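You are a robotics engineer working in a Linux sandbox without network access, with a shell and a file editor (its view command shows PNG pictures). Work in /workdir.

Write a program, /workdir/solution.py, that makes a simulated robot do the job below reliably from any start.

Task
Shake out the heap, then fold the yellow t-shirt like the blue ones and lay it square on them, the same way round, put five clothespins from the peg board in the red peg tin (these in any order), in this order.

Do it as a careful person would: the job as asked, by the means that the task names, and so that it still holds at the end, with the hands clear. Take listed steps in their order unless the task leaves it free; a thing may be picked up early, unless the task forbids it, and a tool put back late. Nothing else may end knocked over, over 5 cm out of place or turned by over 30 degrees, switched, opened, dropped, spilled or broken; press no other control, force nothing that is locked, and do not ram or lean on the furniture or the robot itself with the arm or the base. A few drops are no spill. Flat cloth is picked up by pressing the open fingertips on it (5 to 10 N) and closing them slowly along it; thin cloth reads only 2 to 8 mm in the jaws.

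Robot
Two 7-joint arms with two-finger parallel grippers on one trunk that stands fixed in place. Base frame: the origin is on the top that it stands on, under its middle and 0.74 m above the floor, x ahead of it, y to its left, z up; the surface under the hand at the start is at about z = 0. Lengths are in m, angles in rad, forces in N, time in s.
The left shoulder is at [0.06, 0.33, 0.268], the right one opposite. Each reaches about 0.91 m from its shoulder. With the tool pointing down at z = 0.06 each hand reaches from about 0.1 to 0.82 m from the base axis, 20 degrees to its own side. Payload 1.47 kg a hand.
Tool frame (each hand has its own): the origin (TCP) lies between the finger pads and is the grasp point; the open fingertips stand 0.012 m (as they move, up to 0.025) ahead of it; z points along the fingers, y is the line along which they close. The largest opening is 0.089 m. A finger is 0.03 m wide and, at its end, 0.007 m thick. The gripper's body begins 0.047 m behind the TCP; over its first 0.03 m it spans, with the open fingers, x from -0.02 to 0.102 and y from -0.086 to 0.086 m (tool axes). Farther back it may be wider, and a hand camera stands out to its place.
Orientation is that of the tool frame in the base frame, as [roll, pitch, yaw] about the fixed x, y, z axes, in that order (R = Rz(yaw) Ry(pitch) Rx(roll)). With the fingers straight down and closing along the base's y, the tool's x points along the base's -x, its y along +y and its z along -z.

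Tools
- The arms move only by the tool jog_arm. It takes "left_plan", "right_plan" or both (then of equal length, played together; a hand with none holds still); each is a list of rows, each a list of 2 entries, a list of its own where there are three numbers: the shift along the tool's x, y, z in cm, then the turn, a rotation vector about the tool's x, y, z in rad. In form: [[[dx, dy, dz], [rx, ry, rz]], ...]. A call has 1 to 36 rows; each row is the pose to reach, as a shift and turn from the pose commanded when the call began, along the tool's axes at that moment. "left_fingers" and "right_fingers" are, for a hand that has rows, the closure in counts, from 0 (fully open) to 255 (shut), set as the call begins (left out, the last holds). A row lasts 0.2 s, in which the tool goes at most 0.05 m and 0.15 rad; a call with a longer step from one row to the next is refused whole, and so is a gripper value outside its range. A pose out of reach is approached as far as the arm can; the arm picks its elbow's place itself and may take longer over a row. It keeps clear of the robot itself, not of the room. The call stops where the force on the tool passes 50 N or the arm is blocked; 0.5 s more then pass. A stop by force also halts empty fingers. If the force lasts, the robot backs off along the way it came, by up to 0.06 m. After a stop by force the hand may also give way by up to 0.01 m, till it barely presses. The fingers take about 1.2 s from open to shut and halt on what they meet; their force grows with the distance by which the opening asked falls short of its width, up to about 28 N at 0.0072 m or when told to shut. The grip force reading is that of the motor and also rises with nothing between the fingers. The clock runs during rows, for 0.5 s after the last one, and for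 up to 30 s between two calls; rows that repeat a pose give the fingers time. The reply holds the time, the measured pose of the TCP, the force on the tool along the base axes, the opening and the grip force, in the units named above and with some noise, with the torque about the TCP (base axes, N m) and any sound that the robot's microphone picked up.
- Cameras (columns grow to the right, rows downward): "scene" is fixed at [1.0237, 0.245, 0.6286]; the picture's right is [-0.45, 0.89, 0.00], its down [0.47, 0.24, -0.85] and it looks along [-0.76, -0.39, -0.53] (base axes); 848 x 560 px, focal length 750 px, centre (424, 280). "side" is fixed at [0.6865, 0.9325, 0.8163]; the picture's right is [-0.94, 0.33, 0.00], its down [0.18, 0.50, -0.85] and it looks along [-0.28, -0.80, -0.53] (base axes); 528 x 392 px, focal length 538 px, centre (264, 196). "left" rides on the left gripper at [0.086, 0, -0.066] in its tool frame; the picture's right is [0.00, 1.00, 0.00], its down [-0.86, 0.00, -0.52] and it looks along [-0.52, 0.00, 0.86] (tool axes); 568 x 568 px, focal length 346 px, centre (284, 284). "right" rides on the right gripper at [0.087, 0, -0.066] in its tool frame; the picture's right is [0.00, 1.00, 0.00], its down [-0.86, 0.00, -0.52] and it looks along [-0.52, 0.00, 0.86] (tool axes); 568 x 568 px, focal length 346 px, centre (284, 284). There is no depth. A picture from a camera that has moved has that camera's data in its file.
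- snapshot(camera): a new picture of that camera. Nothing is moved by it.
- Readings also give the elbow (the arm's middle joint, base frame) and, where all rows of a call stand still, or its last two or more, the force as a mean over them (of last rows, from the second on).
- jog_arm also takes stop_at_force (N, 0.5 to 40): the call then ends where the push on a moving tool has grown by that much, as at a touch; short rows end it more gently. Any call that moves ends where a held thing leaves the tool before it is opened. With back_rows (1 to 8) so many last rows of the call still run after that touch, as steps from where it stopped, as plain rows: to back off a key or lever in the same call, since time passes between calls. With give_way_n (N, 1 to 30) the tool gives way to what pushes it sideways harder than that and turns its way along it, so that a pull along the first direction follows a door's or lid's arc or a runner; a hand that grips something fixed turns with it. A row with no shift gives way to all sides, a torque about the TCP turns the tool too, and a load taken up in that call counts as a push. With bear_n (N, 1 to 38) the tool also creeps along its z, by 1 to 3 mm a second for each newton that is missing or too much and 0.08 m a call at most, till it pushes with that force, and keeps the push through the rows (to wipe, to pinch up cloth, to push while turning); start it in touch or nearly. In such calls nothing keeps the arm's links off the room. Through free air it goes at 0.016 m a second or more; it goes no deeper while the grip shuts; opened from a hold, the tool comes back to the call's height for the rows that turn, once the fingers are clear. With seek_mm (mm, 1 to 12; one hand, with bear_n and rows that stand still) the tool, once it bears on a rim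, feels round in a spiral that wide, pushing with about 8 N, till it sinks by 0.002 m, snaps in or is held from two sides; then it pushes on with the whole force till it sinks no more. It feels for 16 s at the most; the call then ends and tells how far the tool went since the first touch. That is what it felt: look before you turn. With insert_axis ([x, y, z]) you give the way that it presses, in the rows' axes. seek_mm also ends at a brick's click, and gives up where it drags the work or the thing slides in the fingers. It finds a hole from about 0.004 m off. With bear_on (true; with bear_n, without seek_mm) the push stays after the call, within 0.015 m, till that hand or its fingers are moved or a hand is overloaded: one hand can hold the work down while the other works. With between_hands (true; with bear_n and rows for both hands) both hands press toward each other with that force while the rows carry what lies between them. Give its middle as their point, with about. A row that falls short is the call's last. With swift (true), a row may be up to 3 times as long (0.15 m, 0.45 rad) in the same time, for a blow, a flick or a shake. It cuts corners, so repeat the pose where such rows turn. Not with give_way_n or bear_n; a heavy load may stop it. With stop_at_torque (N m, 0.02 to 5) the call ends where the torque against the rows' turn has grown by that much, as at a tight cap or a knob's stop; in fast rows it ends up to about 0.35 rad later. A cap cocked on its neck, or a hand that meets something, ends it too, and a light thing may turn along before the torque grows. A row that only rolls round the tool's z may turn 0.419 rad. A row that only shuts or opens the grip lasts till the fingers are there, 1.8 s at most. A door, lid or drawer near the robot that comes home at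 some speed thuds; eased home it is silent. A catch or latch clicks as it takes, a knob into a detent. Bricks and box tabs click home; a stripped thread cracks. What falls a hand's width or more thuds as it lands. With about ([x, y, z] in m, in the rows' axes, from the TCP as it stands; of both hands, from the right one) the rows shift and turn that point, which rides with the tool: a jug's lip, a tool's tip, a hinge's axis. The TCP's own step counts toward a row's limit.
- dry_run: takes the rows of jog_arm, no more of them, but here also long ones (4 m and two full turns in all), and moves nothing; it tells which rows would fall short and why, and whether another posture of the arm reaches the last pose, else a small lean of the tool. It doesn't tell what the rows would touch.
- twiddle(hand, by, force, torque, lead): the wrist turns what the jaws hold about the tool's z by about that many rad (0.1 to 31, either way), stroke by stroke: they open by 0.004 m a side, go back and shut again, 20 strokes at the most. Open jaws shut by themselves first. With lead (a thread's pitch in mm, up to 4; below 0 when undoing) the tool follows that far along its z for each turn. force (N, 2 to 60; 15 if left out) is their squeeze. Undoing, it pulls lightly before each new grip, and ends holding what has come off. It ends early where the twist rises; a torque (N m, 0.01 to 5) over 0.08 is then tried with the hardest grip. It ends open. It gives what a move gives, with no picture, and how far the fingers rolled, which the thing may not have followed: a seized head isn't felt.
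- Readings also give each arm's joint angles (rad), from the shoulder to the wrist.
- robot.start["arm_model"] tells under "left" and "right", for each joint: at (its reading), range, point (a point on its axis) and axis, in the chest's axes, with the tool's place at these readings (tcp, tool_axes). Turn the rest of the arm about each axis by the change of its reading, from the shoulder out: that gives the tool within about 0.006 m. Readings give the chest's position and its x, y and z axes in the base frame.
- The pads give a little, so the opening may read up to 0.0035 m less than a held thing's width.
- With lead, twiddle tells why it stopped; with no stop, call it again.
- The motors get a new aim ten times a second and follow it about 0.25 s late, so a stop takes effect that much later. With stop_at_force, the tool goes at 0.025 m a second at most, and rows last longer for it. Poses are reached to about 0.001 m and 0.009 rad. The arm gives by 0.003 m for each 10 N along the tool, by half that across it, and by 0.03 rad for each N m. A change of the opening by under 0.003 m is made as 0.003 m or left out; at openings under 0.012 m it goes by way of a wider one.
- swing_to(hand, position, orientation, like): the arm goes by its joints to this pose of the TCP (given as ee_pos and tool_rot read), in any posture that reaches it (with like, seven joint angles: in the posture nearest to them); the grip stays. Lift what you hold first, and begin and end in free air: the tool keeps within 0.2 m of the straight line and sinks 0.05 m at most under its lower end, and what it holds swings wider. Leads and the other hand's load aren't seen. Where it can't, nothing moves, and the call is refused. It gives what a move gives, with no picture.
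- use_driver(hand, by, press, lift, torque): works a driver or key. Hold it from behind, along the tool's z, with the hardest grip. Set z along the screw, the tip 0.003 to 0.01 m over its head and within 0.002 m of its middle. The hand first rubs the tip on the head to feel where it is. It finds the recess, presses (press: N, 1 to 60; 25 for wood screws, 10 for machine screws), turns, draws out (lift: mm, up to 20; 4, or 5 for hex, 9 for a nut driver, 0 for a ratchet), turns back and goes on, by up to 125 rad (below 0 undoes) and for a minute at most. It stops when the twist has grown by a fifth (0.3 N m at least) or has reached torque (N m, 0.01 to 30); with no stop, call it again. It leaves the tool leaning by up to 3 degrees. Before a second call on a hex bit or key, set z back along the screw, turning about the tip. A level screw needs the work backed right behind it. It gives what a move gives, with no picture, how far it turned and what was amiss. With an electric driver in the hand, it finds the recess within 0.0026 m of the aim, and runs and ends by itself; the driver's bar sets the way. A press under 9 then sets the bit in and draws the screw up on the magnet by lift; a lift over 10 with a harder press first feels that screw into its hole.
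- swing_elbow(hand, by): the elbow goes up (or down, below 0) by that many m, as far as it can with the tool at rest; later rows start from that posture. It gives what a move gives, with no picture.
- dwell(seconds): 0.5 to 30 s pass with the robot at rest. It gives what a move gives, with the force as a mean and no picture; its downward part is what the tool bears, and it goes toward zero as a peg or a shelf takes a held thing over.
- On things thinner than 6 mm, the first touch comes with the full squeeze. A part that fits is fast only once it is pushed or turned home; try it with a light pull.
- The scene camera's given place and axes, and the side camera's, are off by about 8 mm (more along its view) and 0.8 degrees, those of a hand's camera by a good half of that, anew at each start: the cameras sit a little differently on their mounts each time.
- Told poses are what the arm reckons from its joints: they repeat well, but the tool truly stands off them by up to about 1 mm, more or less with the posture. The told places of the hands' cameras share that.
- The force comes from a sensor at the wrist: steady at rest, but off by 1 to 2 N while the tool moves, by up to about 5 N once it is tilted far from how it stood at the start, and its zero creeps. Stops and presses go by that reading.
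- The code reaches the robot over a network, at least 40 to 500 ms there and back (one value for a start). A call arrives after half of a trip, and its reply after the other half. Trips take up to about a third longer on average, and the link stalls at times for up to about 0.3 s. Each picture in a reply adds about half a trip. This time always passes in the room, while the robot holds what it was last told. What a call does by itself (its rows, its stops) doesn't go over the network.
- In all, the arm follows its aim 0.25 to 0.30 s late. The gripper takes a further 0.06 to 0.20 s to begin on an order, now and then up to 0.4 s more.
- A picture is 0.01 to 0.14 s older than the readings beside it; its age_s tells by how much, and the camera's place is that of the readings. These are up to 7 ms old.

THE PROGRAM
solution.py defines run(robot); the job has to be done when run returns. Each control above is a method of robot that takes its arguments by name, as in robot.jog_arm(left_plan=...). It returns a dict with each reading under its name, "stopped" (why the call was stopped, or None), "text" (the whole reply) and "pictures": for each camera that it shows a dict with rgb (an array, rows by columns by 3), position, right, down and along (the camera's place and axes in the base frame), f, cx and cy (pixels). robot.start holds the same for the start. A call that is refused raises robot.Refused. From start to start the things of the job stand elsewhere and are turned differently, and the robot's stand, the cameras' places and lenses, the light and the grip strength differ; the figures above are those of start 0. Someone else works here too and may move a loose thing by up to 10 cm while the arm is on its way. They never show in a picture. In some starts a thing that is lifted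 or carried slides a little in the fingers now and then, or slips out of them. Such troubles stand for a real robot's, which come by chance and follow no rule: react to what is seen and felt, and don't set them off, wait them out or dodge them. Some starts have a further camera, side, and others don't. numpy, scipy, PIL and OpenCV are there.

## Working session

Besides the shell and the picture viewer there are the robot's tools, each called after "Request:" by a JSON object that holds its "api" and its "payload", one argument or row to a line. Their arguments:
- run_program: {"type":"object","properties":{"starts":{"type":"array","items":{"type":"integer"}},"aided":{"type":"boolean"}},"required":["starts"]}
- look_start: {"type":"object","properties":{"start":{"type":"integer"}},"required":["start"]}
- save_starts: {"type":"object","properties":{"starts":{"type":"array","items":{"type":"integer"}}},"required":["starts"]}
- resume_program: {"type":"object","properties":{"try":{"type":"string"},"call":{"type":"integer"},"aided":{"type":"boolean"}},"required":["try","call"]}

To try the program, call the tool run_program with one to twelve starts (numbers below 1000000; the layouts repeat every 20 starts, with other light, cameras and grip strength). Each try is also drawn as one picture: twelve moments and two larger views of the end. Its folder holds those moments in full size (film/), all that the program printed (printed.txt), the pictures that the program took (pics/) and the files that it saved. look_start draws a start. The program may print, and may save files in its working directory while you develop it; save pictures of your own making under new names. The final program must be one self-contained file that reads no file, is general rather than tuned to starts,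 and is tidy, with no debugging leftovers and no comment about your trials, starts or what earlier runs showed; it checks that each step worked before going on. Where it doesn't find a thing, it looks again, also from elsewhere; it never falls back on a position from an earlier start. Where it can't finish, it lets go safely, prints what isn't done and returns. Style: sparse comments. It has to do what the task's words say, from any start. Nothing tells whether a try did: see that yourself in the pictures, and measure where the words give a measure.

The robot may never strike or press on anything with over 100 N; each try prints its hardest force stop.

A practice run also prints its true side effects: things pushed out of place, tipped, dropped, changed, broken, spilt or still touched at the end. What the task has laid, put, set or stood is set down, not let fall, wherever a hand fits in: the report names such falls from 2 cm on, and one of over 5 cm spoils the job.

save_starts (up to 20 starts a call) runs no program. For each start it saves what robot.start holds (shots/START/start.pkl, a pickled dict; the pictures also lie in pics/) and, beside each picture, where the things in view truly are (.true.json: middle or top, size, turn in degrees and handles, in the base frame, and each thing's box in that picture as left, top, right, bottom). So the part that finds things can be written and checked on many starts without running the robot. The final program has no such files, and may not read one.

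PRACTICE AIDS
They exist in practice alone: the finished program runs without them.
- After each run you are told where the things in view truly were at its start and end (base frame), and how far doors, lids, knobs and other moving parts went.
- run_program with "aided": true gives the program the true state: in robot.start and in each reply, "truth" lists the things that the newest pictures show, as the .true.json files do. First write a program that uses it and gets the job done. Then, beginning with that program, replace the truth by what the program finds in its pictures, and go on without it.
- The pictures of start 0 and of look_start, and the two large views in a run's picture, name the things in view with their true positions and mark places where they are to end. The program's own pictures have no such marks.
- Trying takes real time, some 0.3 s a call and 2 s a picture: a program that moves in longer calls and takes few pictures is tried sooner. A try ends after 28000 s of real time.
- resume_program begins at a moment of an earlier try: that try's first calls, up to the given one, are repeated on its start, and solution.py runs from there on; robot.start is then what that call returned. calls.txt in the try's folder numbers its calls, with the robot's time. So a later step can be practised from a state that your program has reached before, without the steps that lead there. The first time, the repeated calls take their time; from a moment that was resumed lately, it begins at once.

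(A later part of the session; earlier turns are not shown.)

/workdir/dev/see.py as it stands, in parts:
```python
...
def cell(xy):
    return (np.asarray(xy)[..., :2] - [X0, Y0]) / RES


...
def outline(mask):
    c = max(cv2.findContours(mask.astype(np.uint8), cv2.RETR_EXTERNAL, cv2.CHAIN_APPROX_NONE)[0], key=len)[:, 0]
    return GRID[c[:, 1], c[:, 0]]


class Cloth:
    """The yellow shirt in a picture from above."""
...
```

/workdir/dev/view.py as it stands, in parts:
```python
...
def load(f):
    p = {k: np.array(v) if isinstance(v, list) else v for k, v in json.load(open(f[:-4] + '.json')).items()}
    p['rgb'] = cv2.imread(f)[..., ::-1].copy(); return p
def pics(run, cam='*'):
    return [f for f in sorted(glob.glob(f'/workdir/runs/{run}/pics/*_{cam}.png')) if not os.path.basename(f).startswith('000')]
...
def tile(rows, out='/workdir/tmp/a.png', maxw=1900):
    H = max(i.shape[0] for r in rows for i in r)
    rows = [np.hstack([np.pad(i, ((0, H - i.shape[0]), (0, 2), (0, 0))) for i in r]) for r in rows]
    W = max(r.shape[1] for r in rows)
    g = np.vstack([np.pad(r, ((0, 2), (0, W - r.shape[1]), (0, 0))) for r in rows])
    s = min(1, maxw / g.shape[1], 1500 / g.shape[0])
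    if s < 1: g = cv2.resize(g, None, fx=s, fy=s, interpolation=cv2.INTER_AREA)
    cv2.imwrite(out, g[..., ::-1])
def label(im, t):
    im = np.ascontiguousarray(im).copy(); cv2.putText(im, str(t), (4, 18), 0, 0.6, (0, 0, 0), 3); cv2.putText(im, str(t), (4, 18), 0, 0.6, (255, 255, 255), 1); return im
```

View /workdir/tmp/a.png

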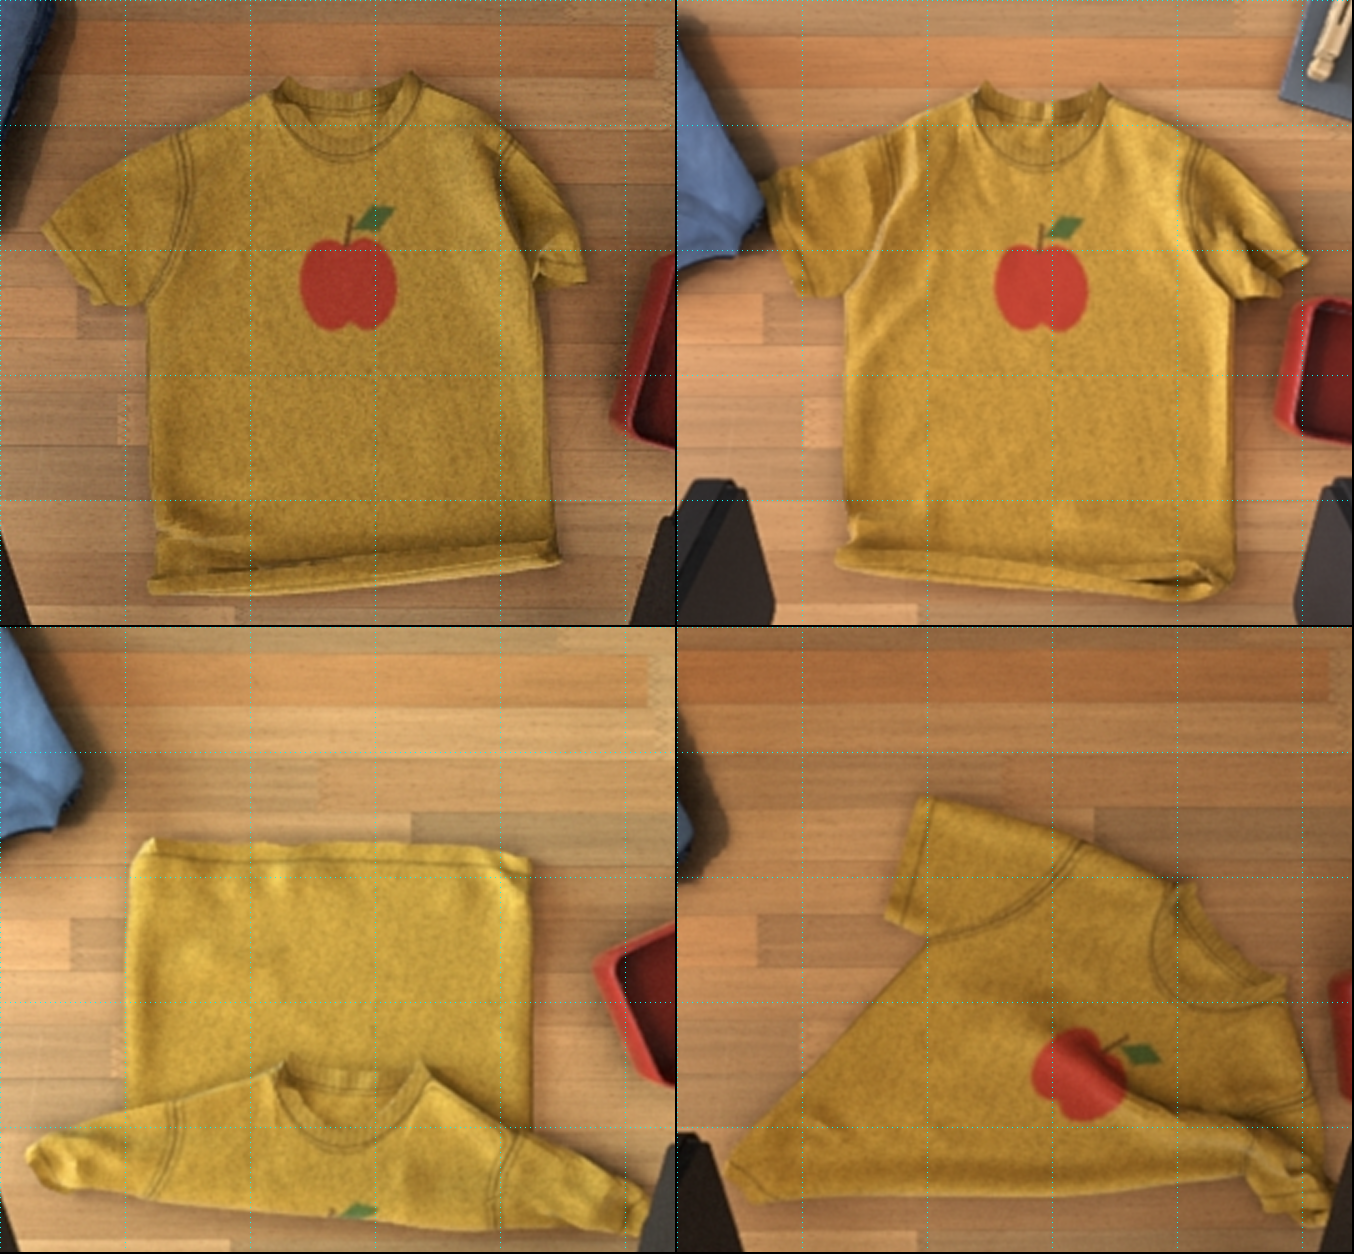

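```bash
cd /workdir/dev && cat > model.py <<'EOF'
# The flat shirt: u across it, v from the hem to the collar.
HALF = np.array([[0.158, 0.0], [0.158, 0.25], [0.2, 0.24], [0.25, 0.322], [0.135, 0.388], [0.052, 0.427], [0.03, 0.411]])
SHAPE = np.vstack([HALF, HALF[::-1] * [-1, 1]])
KEYS = np.array([[0.158, 0.0], [-0.158, 0.0], [0.25, 0.322], [-0.25, 0.322]])
MIDDLE = np.array([0.0, 0.215])


def turn2(a):
    return np.array([[np.cos(a), -np.sin(a)], [np.sin(a), np.cos(a)]])


def clip(poly, n, d):
    s, out = poly @ n - d, []
    for k in range(len(poly)):
        if s[k - 1] * s[k] < 0:
            out.append(poly[k - 1] + (poly[k] - poly[k - 1]) * s[k - 1] / (s[k - 1] - s[k]))
        if s[k] <= 0:
            out.append(poly[k])
    return np.array(out)


def folded(a, d):
    """The shirt's parts and corners when it is folded once along a line."""
    n = np.array([np.cos(a), np.sin(a)])
    keys, shape = KEYS - MIDDLE, SHAPE - MIDDLE
    parts = [clip(shape, n, d), clip(shape, -n, -d)]
    over = lambda P: P - 2 * np.maximum(P @ n - d, 0)[:, None] * n
    return [over(p) for p in parts if len(p) > 2], over(keys), keys @ n - d > 0


def paint(polys, size=160, res=0.005):
    im = np.zeros((size, size), np.uint8)
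    for p in polys:
        cv2.fillPoly(im, [np.rint((p[:, ::-1] / res + size / 2) * 16).astype(np.int32)], 1, shift=4)
    return im > 0


def polar(mask):
    c = np.argwhere(mask).mean(0)
    im = cv2.warpPolar(mask.astype(np.float32), (24, 72), (c[1], c[0]), 72, cv2.INTER_LINEAR + cv2.WARP_FILL_OUTLIERS)
    return (c - len(mask) / 2) * 0.005, im * np.sqrt(np.arange(24) + 0.5)


class Fit:
    """The flat or once folded shirt that best explains an outline."""
    bank = None

    def __init__(self, cloth, flat=False):
        self.origin = cloth.centre
        self.seen = paint([cloth.edge - self.origin])
        if Fit.bank is None:
            lines = [(0.0, 0.4)] + [(a, d) for a in np.radians(np.arange(0, 360, 10)) for d in np.arange(-0.06, 0.2, 0.02)]
            views = [polar(paint(folded(a, d)[0])) for a, d in lines]
            Fit.bank = lines, [v[0] for v in views], np.array([v[1] for v in views])
        lines, mids, rings = Fit.bank
        rings = rings[:1] if flat else rings
        ring = polar(self.seen)[1]
        turns = np.array([np.roll(ring, k, 0).ravel() for k in range(72)])
        cost = (rings ** 2).sum((1, 2))[:, None] - 2 * rings.reshape(len(rings), -1) @ turns.T
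        tries = []
        for i, k in zip(*np.unravel_index(np.argsort(cost, None)[:400], cost.shape)):
            yaw = np.radians(5 * k)
            x = np.r_[-turn2(yaw) @ mids[i], yaw, lines[i]]
            keys = self.place(x)[1]
            if len(tries) < (3 if flat else 8) and all(self.apart(keys, self.place(t)[1]) > 0.07 for t in tries):
                tries.append(x)
        self.score, self.x = max((self.refine(x, flat) for x in tries), key=lambda r: r[0])
        parts, keys, self.over = self.place(self.x)
        self.parts, self.keys = [p + self.origin for p in parts], keys + self.origin

    @staticmethod
    def apart(a, b):
        return min(np.linalg.norm(a - b[o], axis=1).max() for o in ([0, 1, 2, 3], [1, 0, 3, 2]))

    def place(self, x):
        parts, keys, over = folded(x[3], x[4])
        T = turn2(x[2]).T
        return [p @ T + x[:2] for p in parts], keys @ T + x[:2], over

    def match(self, x):
        m = paint(self.place(x)[0])
        return (m & self.seen).sum() / (m | self.seen).sum()

    def refine(self, x, flat):
        best, steps = self.match(x), np.diag([0.01, 0.01, 0.06, 0.08, 0.012])[:3 if flat else 5]
        for scale in (1, 0.5, 0.25):
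            for _ in range(8):
                before = best
                for s in np.vstack([steps, -steps]) * scale:
                    v = self.match(x + s)
                    if v > best:
                        best, x = v, x + s
                if best == before:
                    break
        return best, x


EOF
cat > t.py <<'EOF'
exec(open('view.py').read()); exec(open('see.py').read()); exec(open('model.py').read())
def px(p): return np.rint(cell(p)[...,::-1]).astype(np.int32)
def show(c,F,t):
    im=c.rgb.copy()
    for p in F.parts: cv2.polylines(im,[px(p)],True,(0,255,255),1)
    for k,p in enumerate(F.keys): cv2.circle(im,tuple(px(p).tolist()),4,(0,0,255) if k<2 else (255,0,255),-1)
    return label(im[60:350,190:490][::-1,::-1],t)
if __name__=='__main__':
  ims=[]
  for r in sorted(glob.glob('/workdir/runs/006_*')):
    r=os.path.basename(r)
    for f in pics(r,'left')[1:]:
        if (r[9:],os.path.basename(f)[:3]) in [('1','066'),('12','067'),('3','081'),('3','107'),('3','018'),('7','018')]: continue
        c=Cloth(load(f)); t=time.time(); F=Fit(c); t=time.time()-t
        ims.append(show(c,F,f'{r[9:]} {F.score:.2f} fl{Fit(c,True).score:.2f} A{c.area:.3f} {t:.1f}s'))
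  tile([ims[k:k+6] for k in range(0,len(ims),6)])
EOF
python3 t.py; cp t.py showfit.py
```

```text
(no output)
```

View /workdir/tmp/a.png

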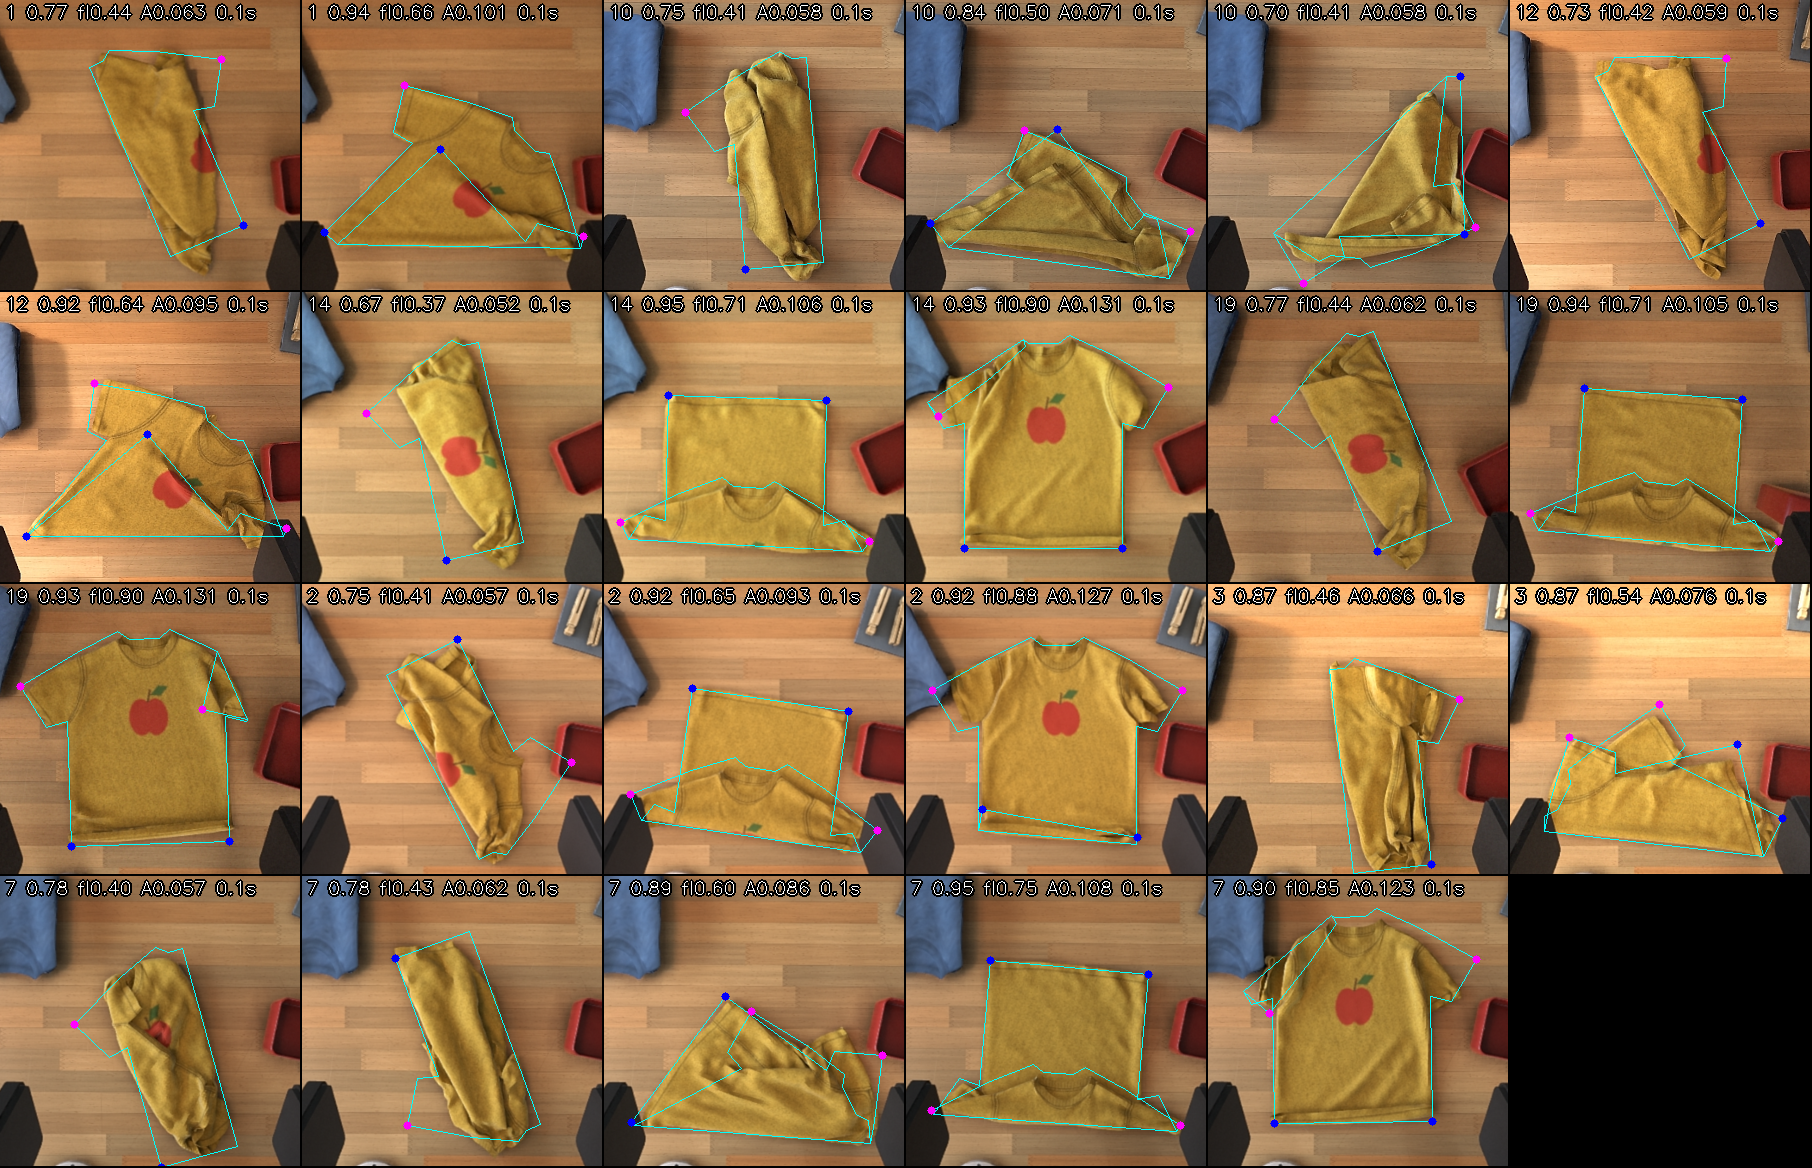

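```bash
cd /workdir/dev && ls -la && cat mk.sh && cat base.py
```

```text
total 68
drwxr-xr-x 2 agent agent 4096 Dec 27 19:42 .
drwxr-xr-x 9 agent agent 4096 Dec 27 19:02 ..
-rw-r--r-- 1 agent agent 6193 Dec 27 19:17 base.py
-rw-r--r-- 1 agent agent 3569 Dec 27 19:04 dbg.py
-rw-r--r-- 1 agent agent 1142 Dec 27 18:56 e1.py
-rw-r--r-- 1 agent agent 1914 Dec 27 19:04 e2.py
-rw-r--r-- 1 agent agent 5526 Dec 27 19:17 e3.py
-rw-r--r-- 1 agent agent 2267 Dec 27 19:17 fake.py
-rw-r--r-- 1 agent agent 1788 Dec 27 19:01 kin.py
-rwxr-xr-x 1 agent agent  128 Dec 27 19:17 mk.sh
-rw-r--r-- 1 agent agent 3931 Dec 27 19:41 model.py
-rw-r--r-- 1 agent agent 3247 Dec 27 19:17 see.py
-rw-r--r-- 1 agent agent  913 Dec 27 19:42 showfit.py
-rw-r--r-- 1 agent agent  913 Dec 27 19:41 t.py
-rw-r--r-- 1 agent agent 1403 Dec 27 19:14 view.py
#!/bin/bash
cd /workdir/dev; cat base.py kin.py see.py dbg.py "$@" > ../solution.py; python3 -m py_compile ../solution.py; date
import time
import numpy as np
import cv2
from scipy import ndimage as ndi
from scipy.spatial.transform import Rotation as Rot

DOWN = np.diag([1.0, -1.0, -1.0])
HANDS = ("left", "right")


def rot(v):
    return Rot.from_rotvec(v).as_matrix()


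def rz(a):
    return rot([0, 0, a])


def wrap(a):
    return (a + np.pi) % (2 * np.pi) - np.pi


def unit(v):
    v = np.asarray(v, float)
    return v / max(np.linalg.norm(v), 1e-9)


def heading(v):
    return np.arctan2(v[1], v[0])


def down(yaw=0.0, pitch=0.0, toward=None):
    """Fingers down with the camera on the side given by yaw, then swung by pitch toward a heading."""
    a = yaw if toward is None else toward
    return rot([pitch * np.sin(a), -pitch * np.cos(a), 0]) @ rz(yaw) @ DOWN


def split(R):
    """A tool rotation as its yaw and the rotation vector of its lean."""
    axis = np.cross([0, 0, -1.0], R[:, 2])
    lean = unit(axis) * np.arctan2(np.linalg.norm(axis), -R[2, 2])
    return heading(rot(-lean) @ R[:, 0]), lean


def project(pic, P):
    d = np.asarray(P, float) - pic["position"]
    z = d @ pic["along"]
    return np.stack([pic["cx"] + pic["f"] * (d @ pic["right"]) / z, pic["cy"] + pic["f"] * (d @ pic["down"]) / z], -1)


def ray(pic, uv):
    uv = np.asarray(uv, float)
    return pic["along"] + (uv[..., :1] - pic["cx"]) / pic["f"] * pic["right"] + (uv[..., 1:] - pic["cy"]) / pic["f"] * pic["down"]


def on_plane(pic, uv, z=0.0):
    d = ray(pic, uv)
    return pic["position"] + d * ((z - pic["position"][2]) / d[..., 2:])


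class Bot:
    def __init__(self, robot):
        self.robot = robot
        self.last = robot.start
        self.cmd = {h: self.pose(h) for h in HANDS}
        self.arm = {h: Arm(robot.start if 'arm_model' in robot.start else MODEL, h) for h in HANDS}

    def pose(self, h):
        r = self.last
        return np.array(r[h + "_ee_pos"], float), Rot.from_euler("xyz", r[h + "_tool_rot"]).as_matrix()

    def opening(self, h):
        return self.last[h + "_opening"]

    def force(self, h):
        return np.array(self.last[h + "_wrist_force"], float)

    def joints(self, h):
        return np.array(self.last[h + "_joint angles"], float)

    def azimuth(self, h, p, R=DOWN):
        return heading(np.asarray(p) - 0.247 * R[:, 2] - self.arm[h].pts[0])

    def play(self, paths, fingers=None, **kw):
        """paths: for each hand a list of absolute (position, rotation), one a row."""
        n = max(len(p) for p in paths.values())
        for s in range(0, n, 36):
            args = dict(kw)
            for h, path in paths.items():
                path = (list(path) + [path[-1]] * (n - len(path)))[s:s + 36]
                p0, R0 = self.cmd[h]
                args[h + "_plan"] = [[(R0.T @ (p - p0) * 100).tolist(), Rot.from_matrix(R0.T @ R).as_rotvec().tolist()] for p, R in path]
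                self.cmd[h] = path[-1]
                if fingers and h in fingers and s == 0:
                    args[h + "_fingers"] = int(fingers[h])
            self.last = self.robot.jog_arm(**args)
            for h in paths:
                p, R = self.pose(h)
                off = np.linalg.norm(p - self.cmd[h][0]) > 0.004 or Rot.from_matrix(R.T @ self.cmd[h][1]).magnitude() > 0.03
                if self.last["stopped"] or "bear_n" in kw or off:
                    self.cmd[h] = (p, R)
            if self.last["stopped"]:
                break
        return self.last

    def rows(self, h, start, goal, n):
        """n poses from start to goal, turning the way that the wrist allows."""
        (p0, R0), (p1, R1) = start, goal
        (y0, l0), (y1, l1) = split(R0), split(R1)
        a0, a1 = self.azimuth(h, p0, R0), self.azimuth(h, p1, R1)
        if start is self.cmd[h]:
            q = self.joints(h)
            a0 += 0.5 * (q[6] if h == "left" else -q[6])
        y0, y1 = a0 + wrap(y0 - a0), a1 + wrap(y1 - a1)
        return [(p0 + (p1 - p0) * t, rot(l0 + (l1 - l0) * t) @ rz(y0 + (y1 - y0) * t) @ DOWN) for t in np.arange(1, n + 1) / n]

    def route(self, ways, step=0.048, turn=0.14):
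        """Rows through waypoints; ways holds an equally long list of (position, rotation or None) for each hand."""
        paths, at = {h: [] for h in ways}, dict(self.cmd)
        for k in range(len(next(iter(ways.values())))):
            goal = {h: (np.array(w[k][0], float), at[h][1] if w[k][1] is None else w[k][1]) for h, w in ways.items()}
            n = 1
            for h in ways:
                Rs = [at[h][1]] + [R for _, R in self.rows(h, at[h], goal[h], 8)]
                angle = 8 * max(Rot.from_matrix(A.T @ B).magnitude() for A, B in zip(Rs, Rs[1:]))
                n = max(n, int(np.ceil(max(np.linalg.norm(goal[h][0] - at[h][0]) / step, angle / turn))))
            for h in ways:
                paths[h] += self.rows(h, at[h], goal[h], n)
                at[h] = goal[h]
        return paths

    def go(self, ways, fast=False, step=None, fingers=None, hold=0, **kw):
        if fast:
            kw["swift"] = True
        paths = self.route(ways, step or (0.09 if fast else 0.048), 0.36 if fast else 0.14)
        return self.play({h: p + p[-1:] * hold for h, p in paths.items()}, fingers, **kw)

    def move(self, h, p, R=None, **kw):
        return self.go({h: [(p, R)]}, **kw)

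    def fingers(self, h, counts, rows=1, **kw):
        return self.play({h: [self.cmd[h]] * rows}, {h: counts}, **kw)

    def snap(self, cam):
        return self.robot.snapshot(camera=cam)["pictures"][cam]

    def posture(self, h, p, R):
        """Joint angles for a pose with the elbow up, and how far they miss it."""
        az, sign = self.azimuth(h, p, R), -1 if h == "left" else 1
        q = np.array([sign * az, 0, 0, 1.7, 0, 1.4, np.clip(sign * wrap(az - split(R)[0]), -2.9, 2.9)])
        return self.arm[h].ik(np.asarray(p, float), R, q, rest=np.zeros(7), iters=60)

    def swing(self, h, p, R):
        q, miss = self.posture(h, p, R)
        try:
            self.last = self.robot.swing_to(hand=h, position=[float(v) for v in p], orientation=Rot.from_matrix(R).as_euler("xyz").tolist(), like=q.tolist())
        except self.robot.Refused:
            return False
        self.cmd[h] = self.pose(h)
        return True
```

```bash
cd /workdir/dev && cat kin.py see.py model.py dbg.py | cut -c1-220
```

```text
class Arm:
    """Forward and inverse kinematics from the robot's own arm model."""

    def __init__(self, start, h):
        m = start["arm_model"][h]
        C, c = np.array(start["chest axes"]).T, np.array(start["chest position"])
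        self.at = np.array(m["at"])
        self.lo, self.hi = np.array(m["range"]).T
        self.pts = np.array(m["point"]) @ C.T + c
        self.axes = np.array(m["axis"]) @ C.T
        self.axes /= np.linalg.norm(self.axes, axis=1)[:, None]
        self.tcp = C @ m["tcp"] + c
        self.R = Rot.from_matrix(C @ np.array(m["tool_axes"]).T).as_matrix()
        self.K = [np.cross(np.eye(3), a) for a in self.axes]

    def fk(self, q):
        R, t, pts, axes = np.eye(3), np.zeros(3), [], []
        for p, a, K, d in zip(self.pts, self.axes, self.K, q - self.at):
            pts.append(R @ p + t)
            axes.append(R @ a)
            Q = np.eye(3) + np.sin(d) * K + (1 - np.cos(d)) * K @ K
            t = t + R @ (p - Q @ p)
            R = R @ Q
        return R @ self.tcp + t, R @ self.R, np.array(pts), np.array(axes)

    def ik(self, p, R, q, rest=None, iters=40):
        q = np.array(q, float)
        for _ in range(iters):
            p0, R0, pts, axes = self.fk(q)
            e = np.r_[p - p0, 0.3 * Rot.from_matrix(R @ R0.T).as_rotvec()]
            J = np.vstack([np.cross(axes, p - pts).T, 0.3 * axes.T])
            Ji = J.T @ np.linalg.inv(J @ J.T + 1e-4 * np.eye(6))
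            dq = Ji @ e
            if rest is not None:
                dq += 0.5 * (np.eye(7) - Ji @ J) @ (np.array([0, 0, 1, 0, 0.2, 0, 0]) * (rest - q))
            q = np.clip(q + dq / max(1, np.abs(dq).max() / 0.4), self.lo + 0.03, self.hi - 0.03)
            if np.abs(dq).max() < 2e-3:
                break
        return q, np.linalg.norm(e)
RES, X0, Y0, NX, NY = 0.002, 0.0, -0.5, 420, 650
GRID = np.dstack(np.meshgrid(X0 + RES * np.arange(NX), Y0 + RES * np.arange(NY), indexing="ij"))


def cell(xy):
    return (np.asarray(xy)[..., :2] - [X0, Y0]) / RES


def plan_view(pic, z):
    """The picture as seen from straight above on the plane at height z, and where it is valid."""
    P = np.dstack([GRID, np.full((NX, NY), z)])
    uv = project(pic, P).astype(np.float32)
    h, w = pic["rgb"].shape[:2]
    ok = (uv[..., 0] > 1) & (uv[..., 0] < w - 2) & (uv[..., 1] > 1) & (uv[..., 1] < h - 2) & ((P - pic["position"]) @ pic["along"] > 0.02)
    return cv2.remap(pic["rgb"], uv[..., 0], uv[..., 1], cv2.INTER_LINEAR), ok


def chroma(rgb):
    L = np.log(cv2.GaussianBlur(rgb.astype(np.float32), (0, 0), 0.7) + 4)
    return L[..., 0] - L[..., 1], L[..., 1] - L[..., 2]


def disc(r):
    return cv2.getStructuringElement(cv2.MORPH_ELLIPSE, (2 * r + 1, 2 * r + 1))


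def opened(mask, r):
    return cv2.morphologyEx(mask.astype(np.uint8), cv2.MORPH_OPEN, disc(r)) > 0


def closed(mask, r):
    return cv2.morphologyEx(mask.astype(np.uint8), cv2.MORPH_CLOSE, disc(r)) > 0


def grown(mask, r):
    return cv2.dilate(mask.astype(np.uint8), disc(r)) > 0


def biggest(mask):
    n, lab, st, _ = cv2.connectedComponentsWithStats(mask.astype(np.uint8))
    return lab == 1 + np.argmax(st[1:, 4]) if n > 1 else mask & False


def outline(mask):
    c = max(cv2.findContours(mask.astype(np.uint8), cv2.RETR_EXTERNAL, cv2.CHAIN_APPROX_NONE)[0], key=len)[:, 0]
    return GRID[c[:, 1], c[:, 0]]


class Cloth:
    """The yellow shirt in a picture from above."""

    def __init__(self, pic, z=0.004):
        self.rgb, ok = plan_view(pic, z)
        rg, gb = chroma(self.rgb)
        yellow = opened(ok & (gb - 1.3 * rg > 0.25) & (gb > 0.55) & (rg > 0.05), 1)
        red = opened(ok & (rg > 0.75), 1)
        near = grown(biggest(yellow), 3)
        self.motif = np.zeros_like(red)
        n, lab = cv2.connectedComponents(red.astype(np.uint8))
        for k in range(1, n):
            blob = lab == k
            rim = grown(blob, 3) & ~blob
            if blob.sum() * RES ** 2 < 0.007 and near[rim].mean() > 0.4:
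                self.motif |= blob
        self.mask = ndi.binary_fill_holes(biggest(closed(yellow | grown(self.motif, 1), 1)))
        self.area = self.mask.sum() * RES ** 2
        if self.area > 0.002:
            self.edge = outline(self.mask)
            self.pts = GRID[self.mask]
            self.centre = self.pts.mean(0)

    def inward(self, p, r=0.04):
        return unit(self.pts[np.linalg.norm(self.pts - p, axis=1) < r].mean(0) - p)

    def ends(self):
        e = self.edge[::2]
        i, j = np.unravel_index(np.argmax(np.linalg.norm(e[:, None] - e, axis=2)), (len(e), len(e)))
        return e[i], e[j]

    def tips(self):
        """Corners of the outline, sharpest first."""
        fill = cv2.filter2D(self.mask.astype(np.float32), -1, disc(18) / np.float32(disc(18).sum()))
        c = np.rint(cell(self.edge)).astype(int)
        f, out = fill[c[:, 0], c[:, 1]], []
        for k in np.argsort(f):
            if f[k] < 0.43 and all(np.linalg.norm(self.edge[k] - p) > 0.04 for p in out):
                out.append(self.edge[k])
        return out


# The flat shirt: u across it, v from the hem to the collar.
HALF = np.array([[0.158, 0.0], [0.158, 0.25], [0.2, 0.24], [0.25, 0.322], [0.135, 0.388], [0.052, 0.427], [0.03, 0.411]])
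SHAPE = np.vstack([HALF, HALF[::-1] * [-1, 1]])
KEYS = np.array([[0.158, 0.0], [-0.158, 0.0], [0.25, 0.322], [-0.25, 0.322]])
MIDDLE = np.array([0.0, 0.215])


def turn2(a):
    return np.array([[np.cos(a), -np.sin(a)], [np.sin(a), np.cos(a)]])


def clip(poly, n, d):
    s, out = poly @ n - d, []
    for k in range(len(poly)):
        if s[k - 1] * s[k] < 0:
            out.append(poly[k - 1] + (poly[k] - poly[k - 1]) * s[k - 1] / (s[k - 1] - s[k]))
        if s[k] <= 0:
            out.append(poly[k])
    return np.array(out)


def folded(a, d):
    """The shirt's parts and corners when it is folded once along a line."""
    n = np.array([np.cos(a), np.sin(a)])
    keys, shape = KEYS - MIDDLE, SHAPE - MIDDLE
    parts = [clip(shape, n, d), clip(shape, -n, -d)]
    over = lambda P: P - 2 * np.maximum(P @ n - d, 0)[:, None] * n
    return [over(p) for p in parts if len(p) > 2], over(keys), keys @ n - d > 0


def paint(polys, size=160, res=0.005):
    im = np.zeros((size, size), np.uint8)
    for p in polys:
        cv2.fillPoly(im, [np.rint((p[:, ::-1] / res + size / 2) * 16).astype(np.int32)], 1, shift=4)
    return im > 0


def polar(mask):
    c = np.argwhere(mask).mean(0)
    im = cv2.warpPolar(mask.astype(np.float32), (24, 72), (c[1], c[0]), 72, cv2.INTER_LINEAR + cv2.WARP_FILL_OUTLIERS)
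    return (c - len(mask) / 2) * 0.005, im * np.sqrt(np.arange(24) + 0.5)


class Fit:
    """The flat or once folded shirt that best explains an outline."""
    bank = None

    def __init__(self, cloth, flat=False):
        self.origin = cloth.centre
        self.seen = paint([cloth.edge - self.origin])
        if Fit.bank is None:
            lines = [(0.0, 0.4)] + [(a, d) for a in np.radians(np.arange(0, 360, 10)) for d in np.arange(-0.06, 0.2, 0.02)]
            views = [polar(paint(folded(a, d)[0])) for a, d in lines]
            Fit.bank = lines, [v[0] for v in views], np.array([v[1] for v in views])
        lines, mids, rings = Fit.bank
        rings = rings[:1] if flat else rings
        ring = polar(self.seen)[1]
        turns = np.array([np.roll(ring, k, 0).ravel() for k in range(72)])
        cost = (rings ** 2).sum((1, 2))[:, None] - 2 * rings.reshape(len(rings), -1) @ turns.T
        tries = []
        for i, k in zip(*np.unravel_index(np.argsort(cost, None)[:400], cost.shape)):
            yaw = np.radians(5 * k)
            x = np.r_[-turn2(yaw) @ mids[i], yaw, lines[i]]
            keys = self.place(x)[1]
            if len(tries) < (3 if flat else 8) and all(self.apart(keys, self.place(t)[1]) > 0.07 for t in tries):
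                tries.append(x)
        self.score, self.x = max((self.refine(x, flat) for x in tries), key=lambda r: r[0])
        parts, keys, self.over = self.place(self.x)
        self.parts, self.keys = [p + self.origin for p in parts], keys + self.origin

    @staticmethod
    def apart(a, b):
        return min(np.linalg.norm(a - b[o], axis=1).max() for o in ([0, 1, 2, 3], [1, 0, 3, 2]))

    def place(self, x):
        parts, keys, over = folded(x[3], x[4])
        T = turn2(x[2]).T
        return [p @ T + x[:2] for p in parts], keys @ T + x[:2], over

    def match(self, x):
        m = paint(self.place(x)[0])
        return (m & self.seen).sum() / (m | self.seen).sum()

    def refine(self, x, flat):
        best, steps = self.match(x), np.diag([0.01, 0.01, 0.06, 0.08, 0.012])[:3 if flat else 5]
        for scale in (1, 0.5, 0.25):
            for _ in range(8):
                before = best
                for s in np.vstack([steps, -steps]) * scale:
                    v = self.match(x + s)
                    if v > best:
                        best, x = v, x + s
                if best == before:
                    break
        return best, x


MODEL = {'arm_model': {'left': {'at': [0.70023, -0.29915, 0.11676, 1.93208, 0.03456, 1.50744, -2.33263], 'range': [[-3.05433, 3.05433], [-2.02458, 2.05949], [-3.05433, 3.05433], [-0.05236, 3.15905], [-3.05433, 3.05433], 
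np.set_printoptions(precision=3, suppress=True, linewidth=220)


def log(*a):
    with open('log.txt', 'a') as f:
        print(*a, file=f)


class Log:
    def __init__(self, robot):
        self._r, self.start, self.Refused, self._t0, self._n = robot, robot.start, robot.Refused, time.time(), 0
        self.truth = robot.start.get('truth', [])

    def __getattr__(self, name):
        fn = getattr(self._r, name)

        def call(**kw):
            try:
                r = fn(**kw)
            except self.Refused as e:
                self._n += 1
                log('REFUSED', name, e)
                raise
            self._n += 1
            self.truth = r.get('truth', self.truth)
            s = f"[{self._n}] {name} real={time.time() - self._t0:.0f} t={r.get('time_s')} "
            s += ' '.join(f'{k}={len(v) if k.endswith("plan") else v}' for k, v in kw.items() if k not in ('position', 'orientation', 'like', 'about'))
            if r.get('stopped'):
                s += ' STOP:' + str(r['stopped'])
            for h in HANDS:
                if (h + '_plan' in kw or kw.get('hand') == h) and h + '_ee_pos' in r:
                    s += f"\n      {h[0]} p={r[h + '_ee_pos']} o={r[h + '_opening']} F={r[h + '_wrist_force']} q={r[h + '_joint angles']} ez={r[h + '_elbow'][2]}"
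            extra = [l for l in r['text'].split('\n') if not l.startswith(('left_', 'right_', 'chest', 'time_s', 'taken', 'left joints', 'right joints'))]
            if extra:
                s += '\n      ' + ' | '.join(extra)
            t = self.tee()
            if t and name != 'snapshot':
                s += f"\n      tee c={t['own_corners']} n={t['neck']} open={t['lies_open']} top={t['top_z']}"
            log(s)
            return r
        return call

    def tee(self):
        return next((t for t in self.truth if 'yellow' in t['name']), None)
```

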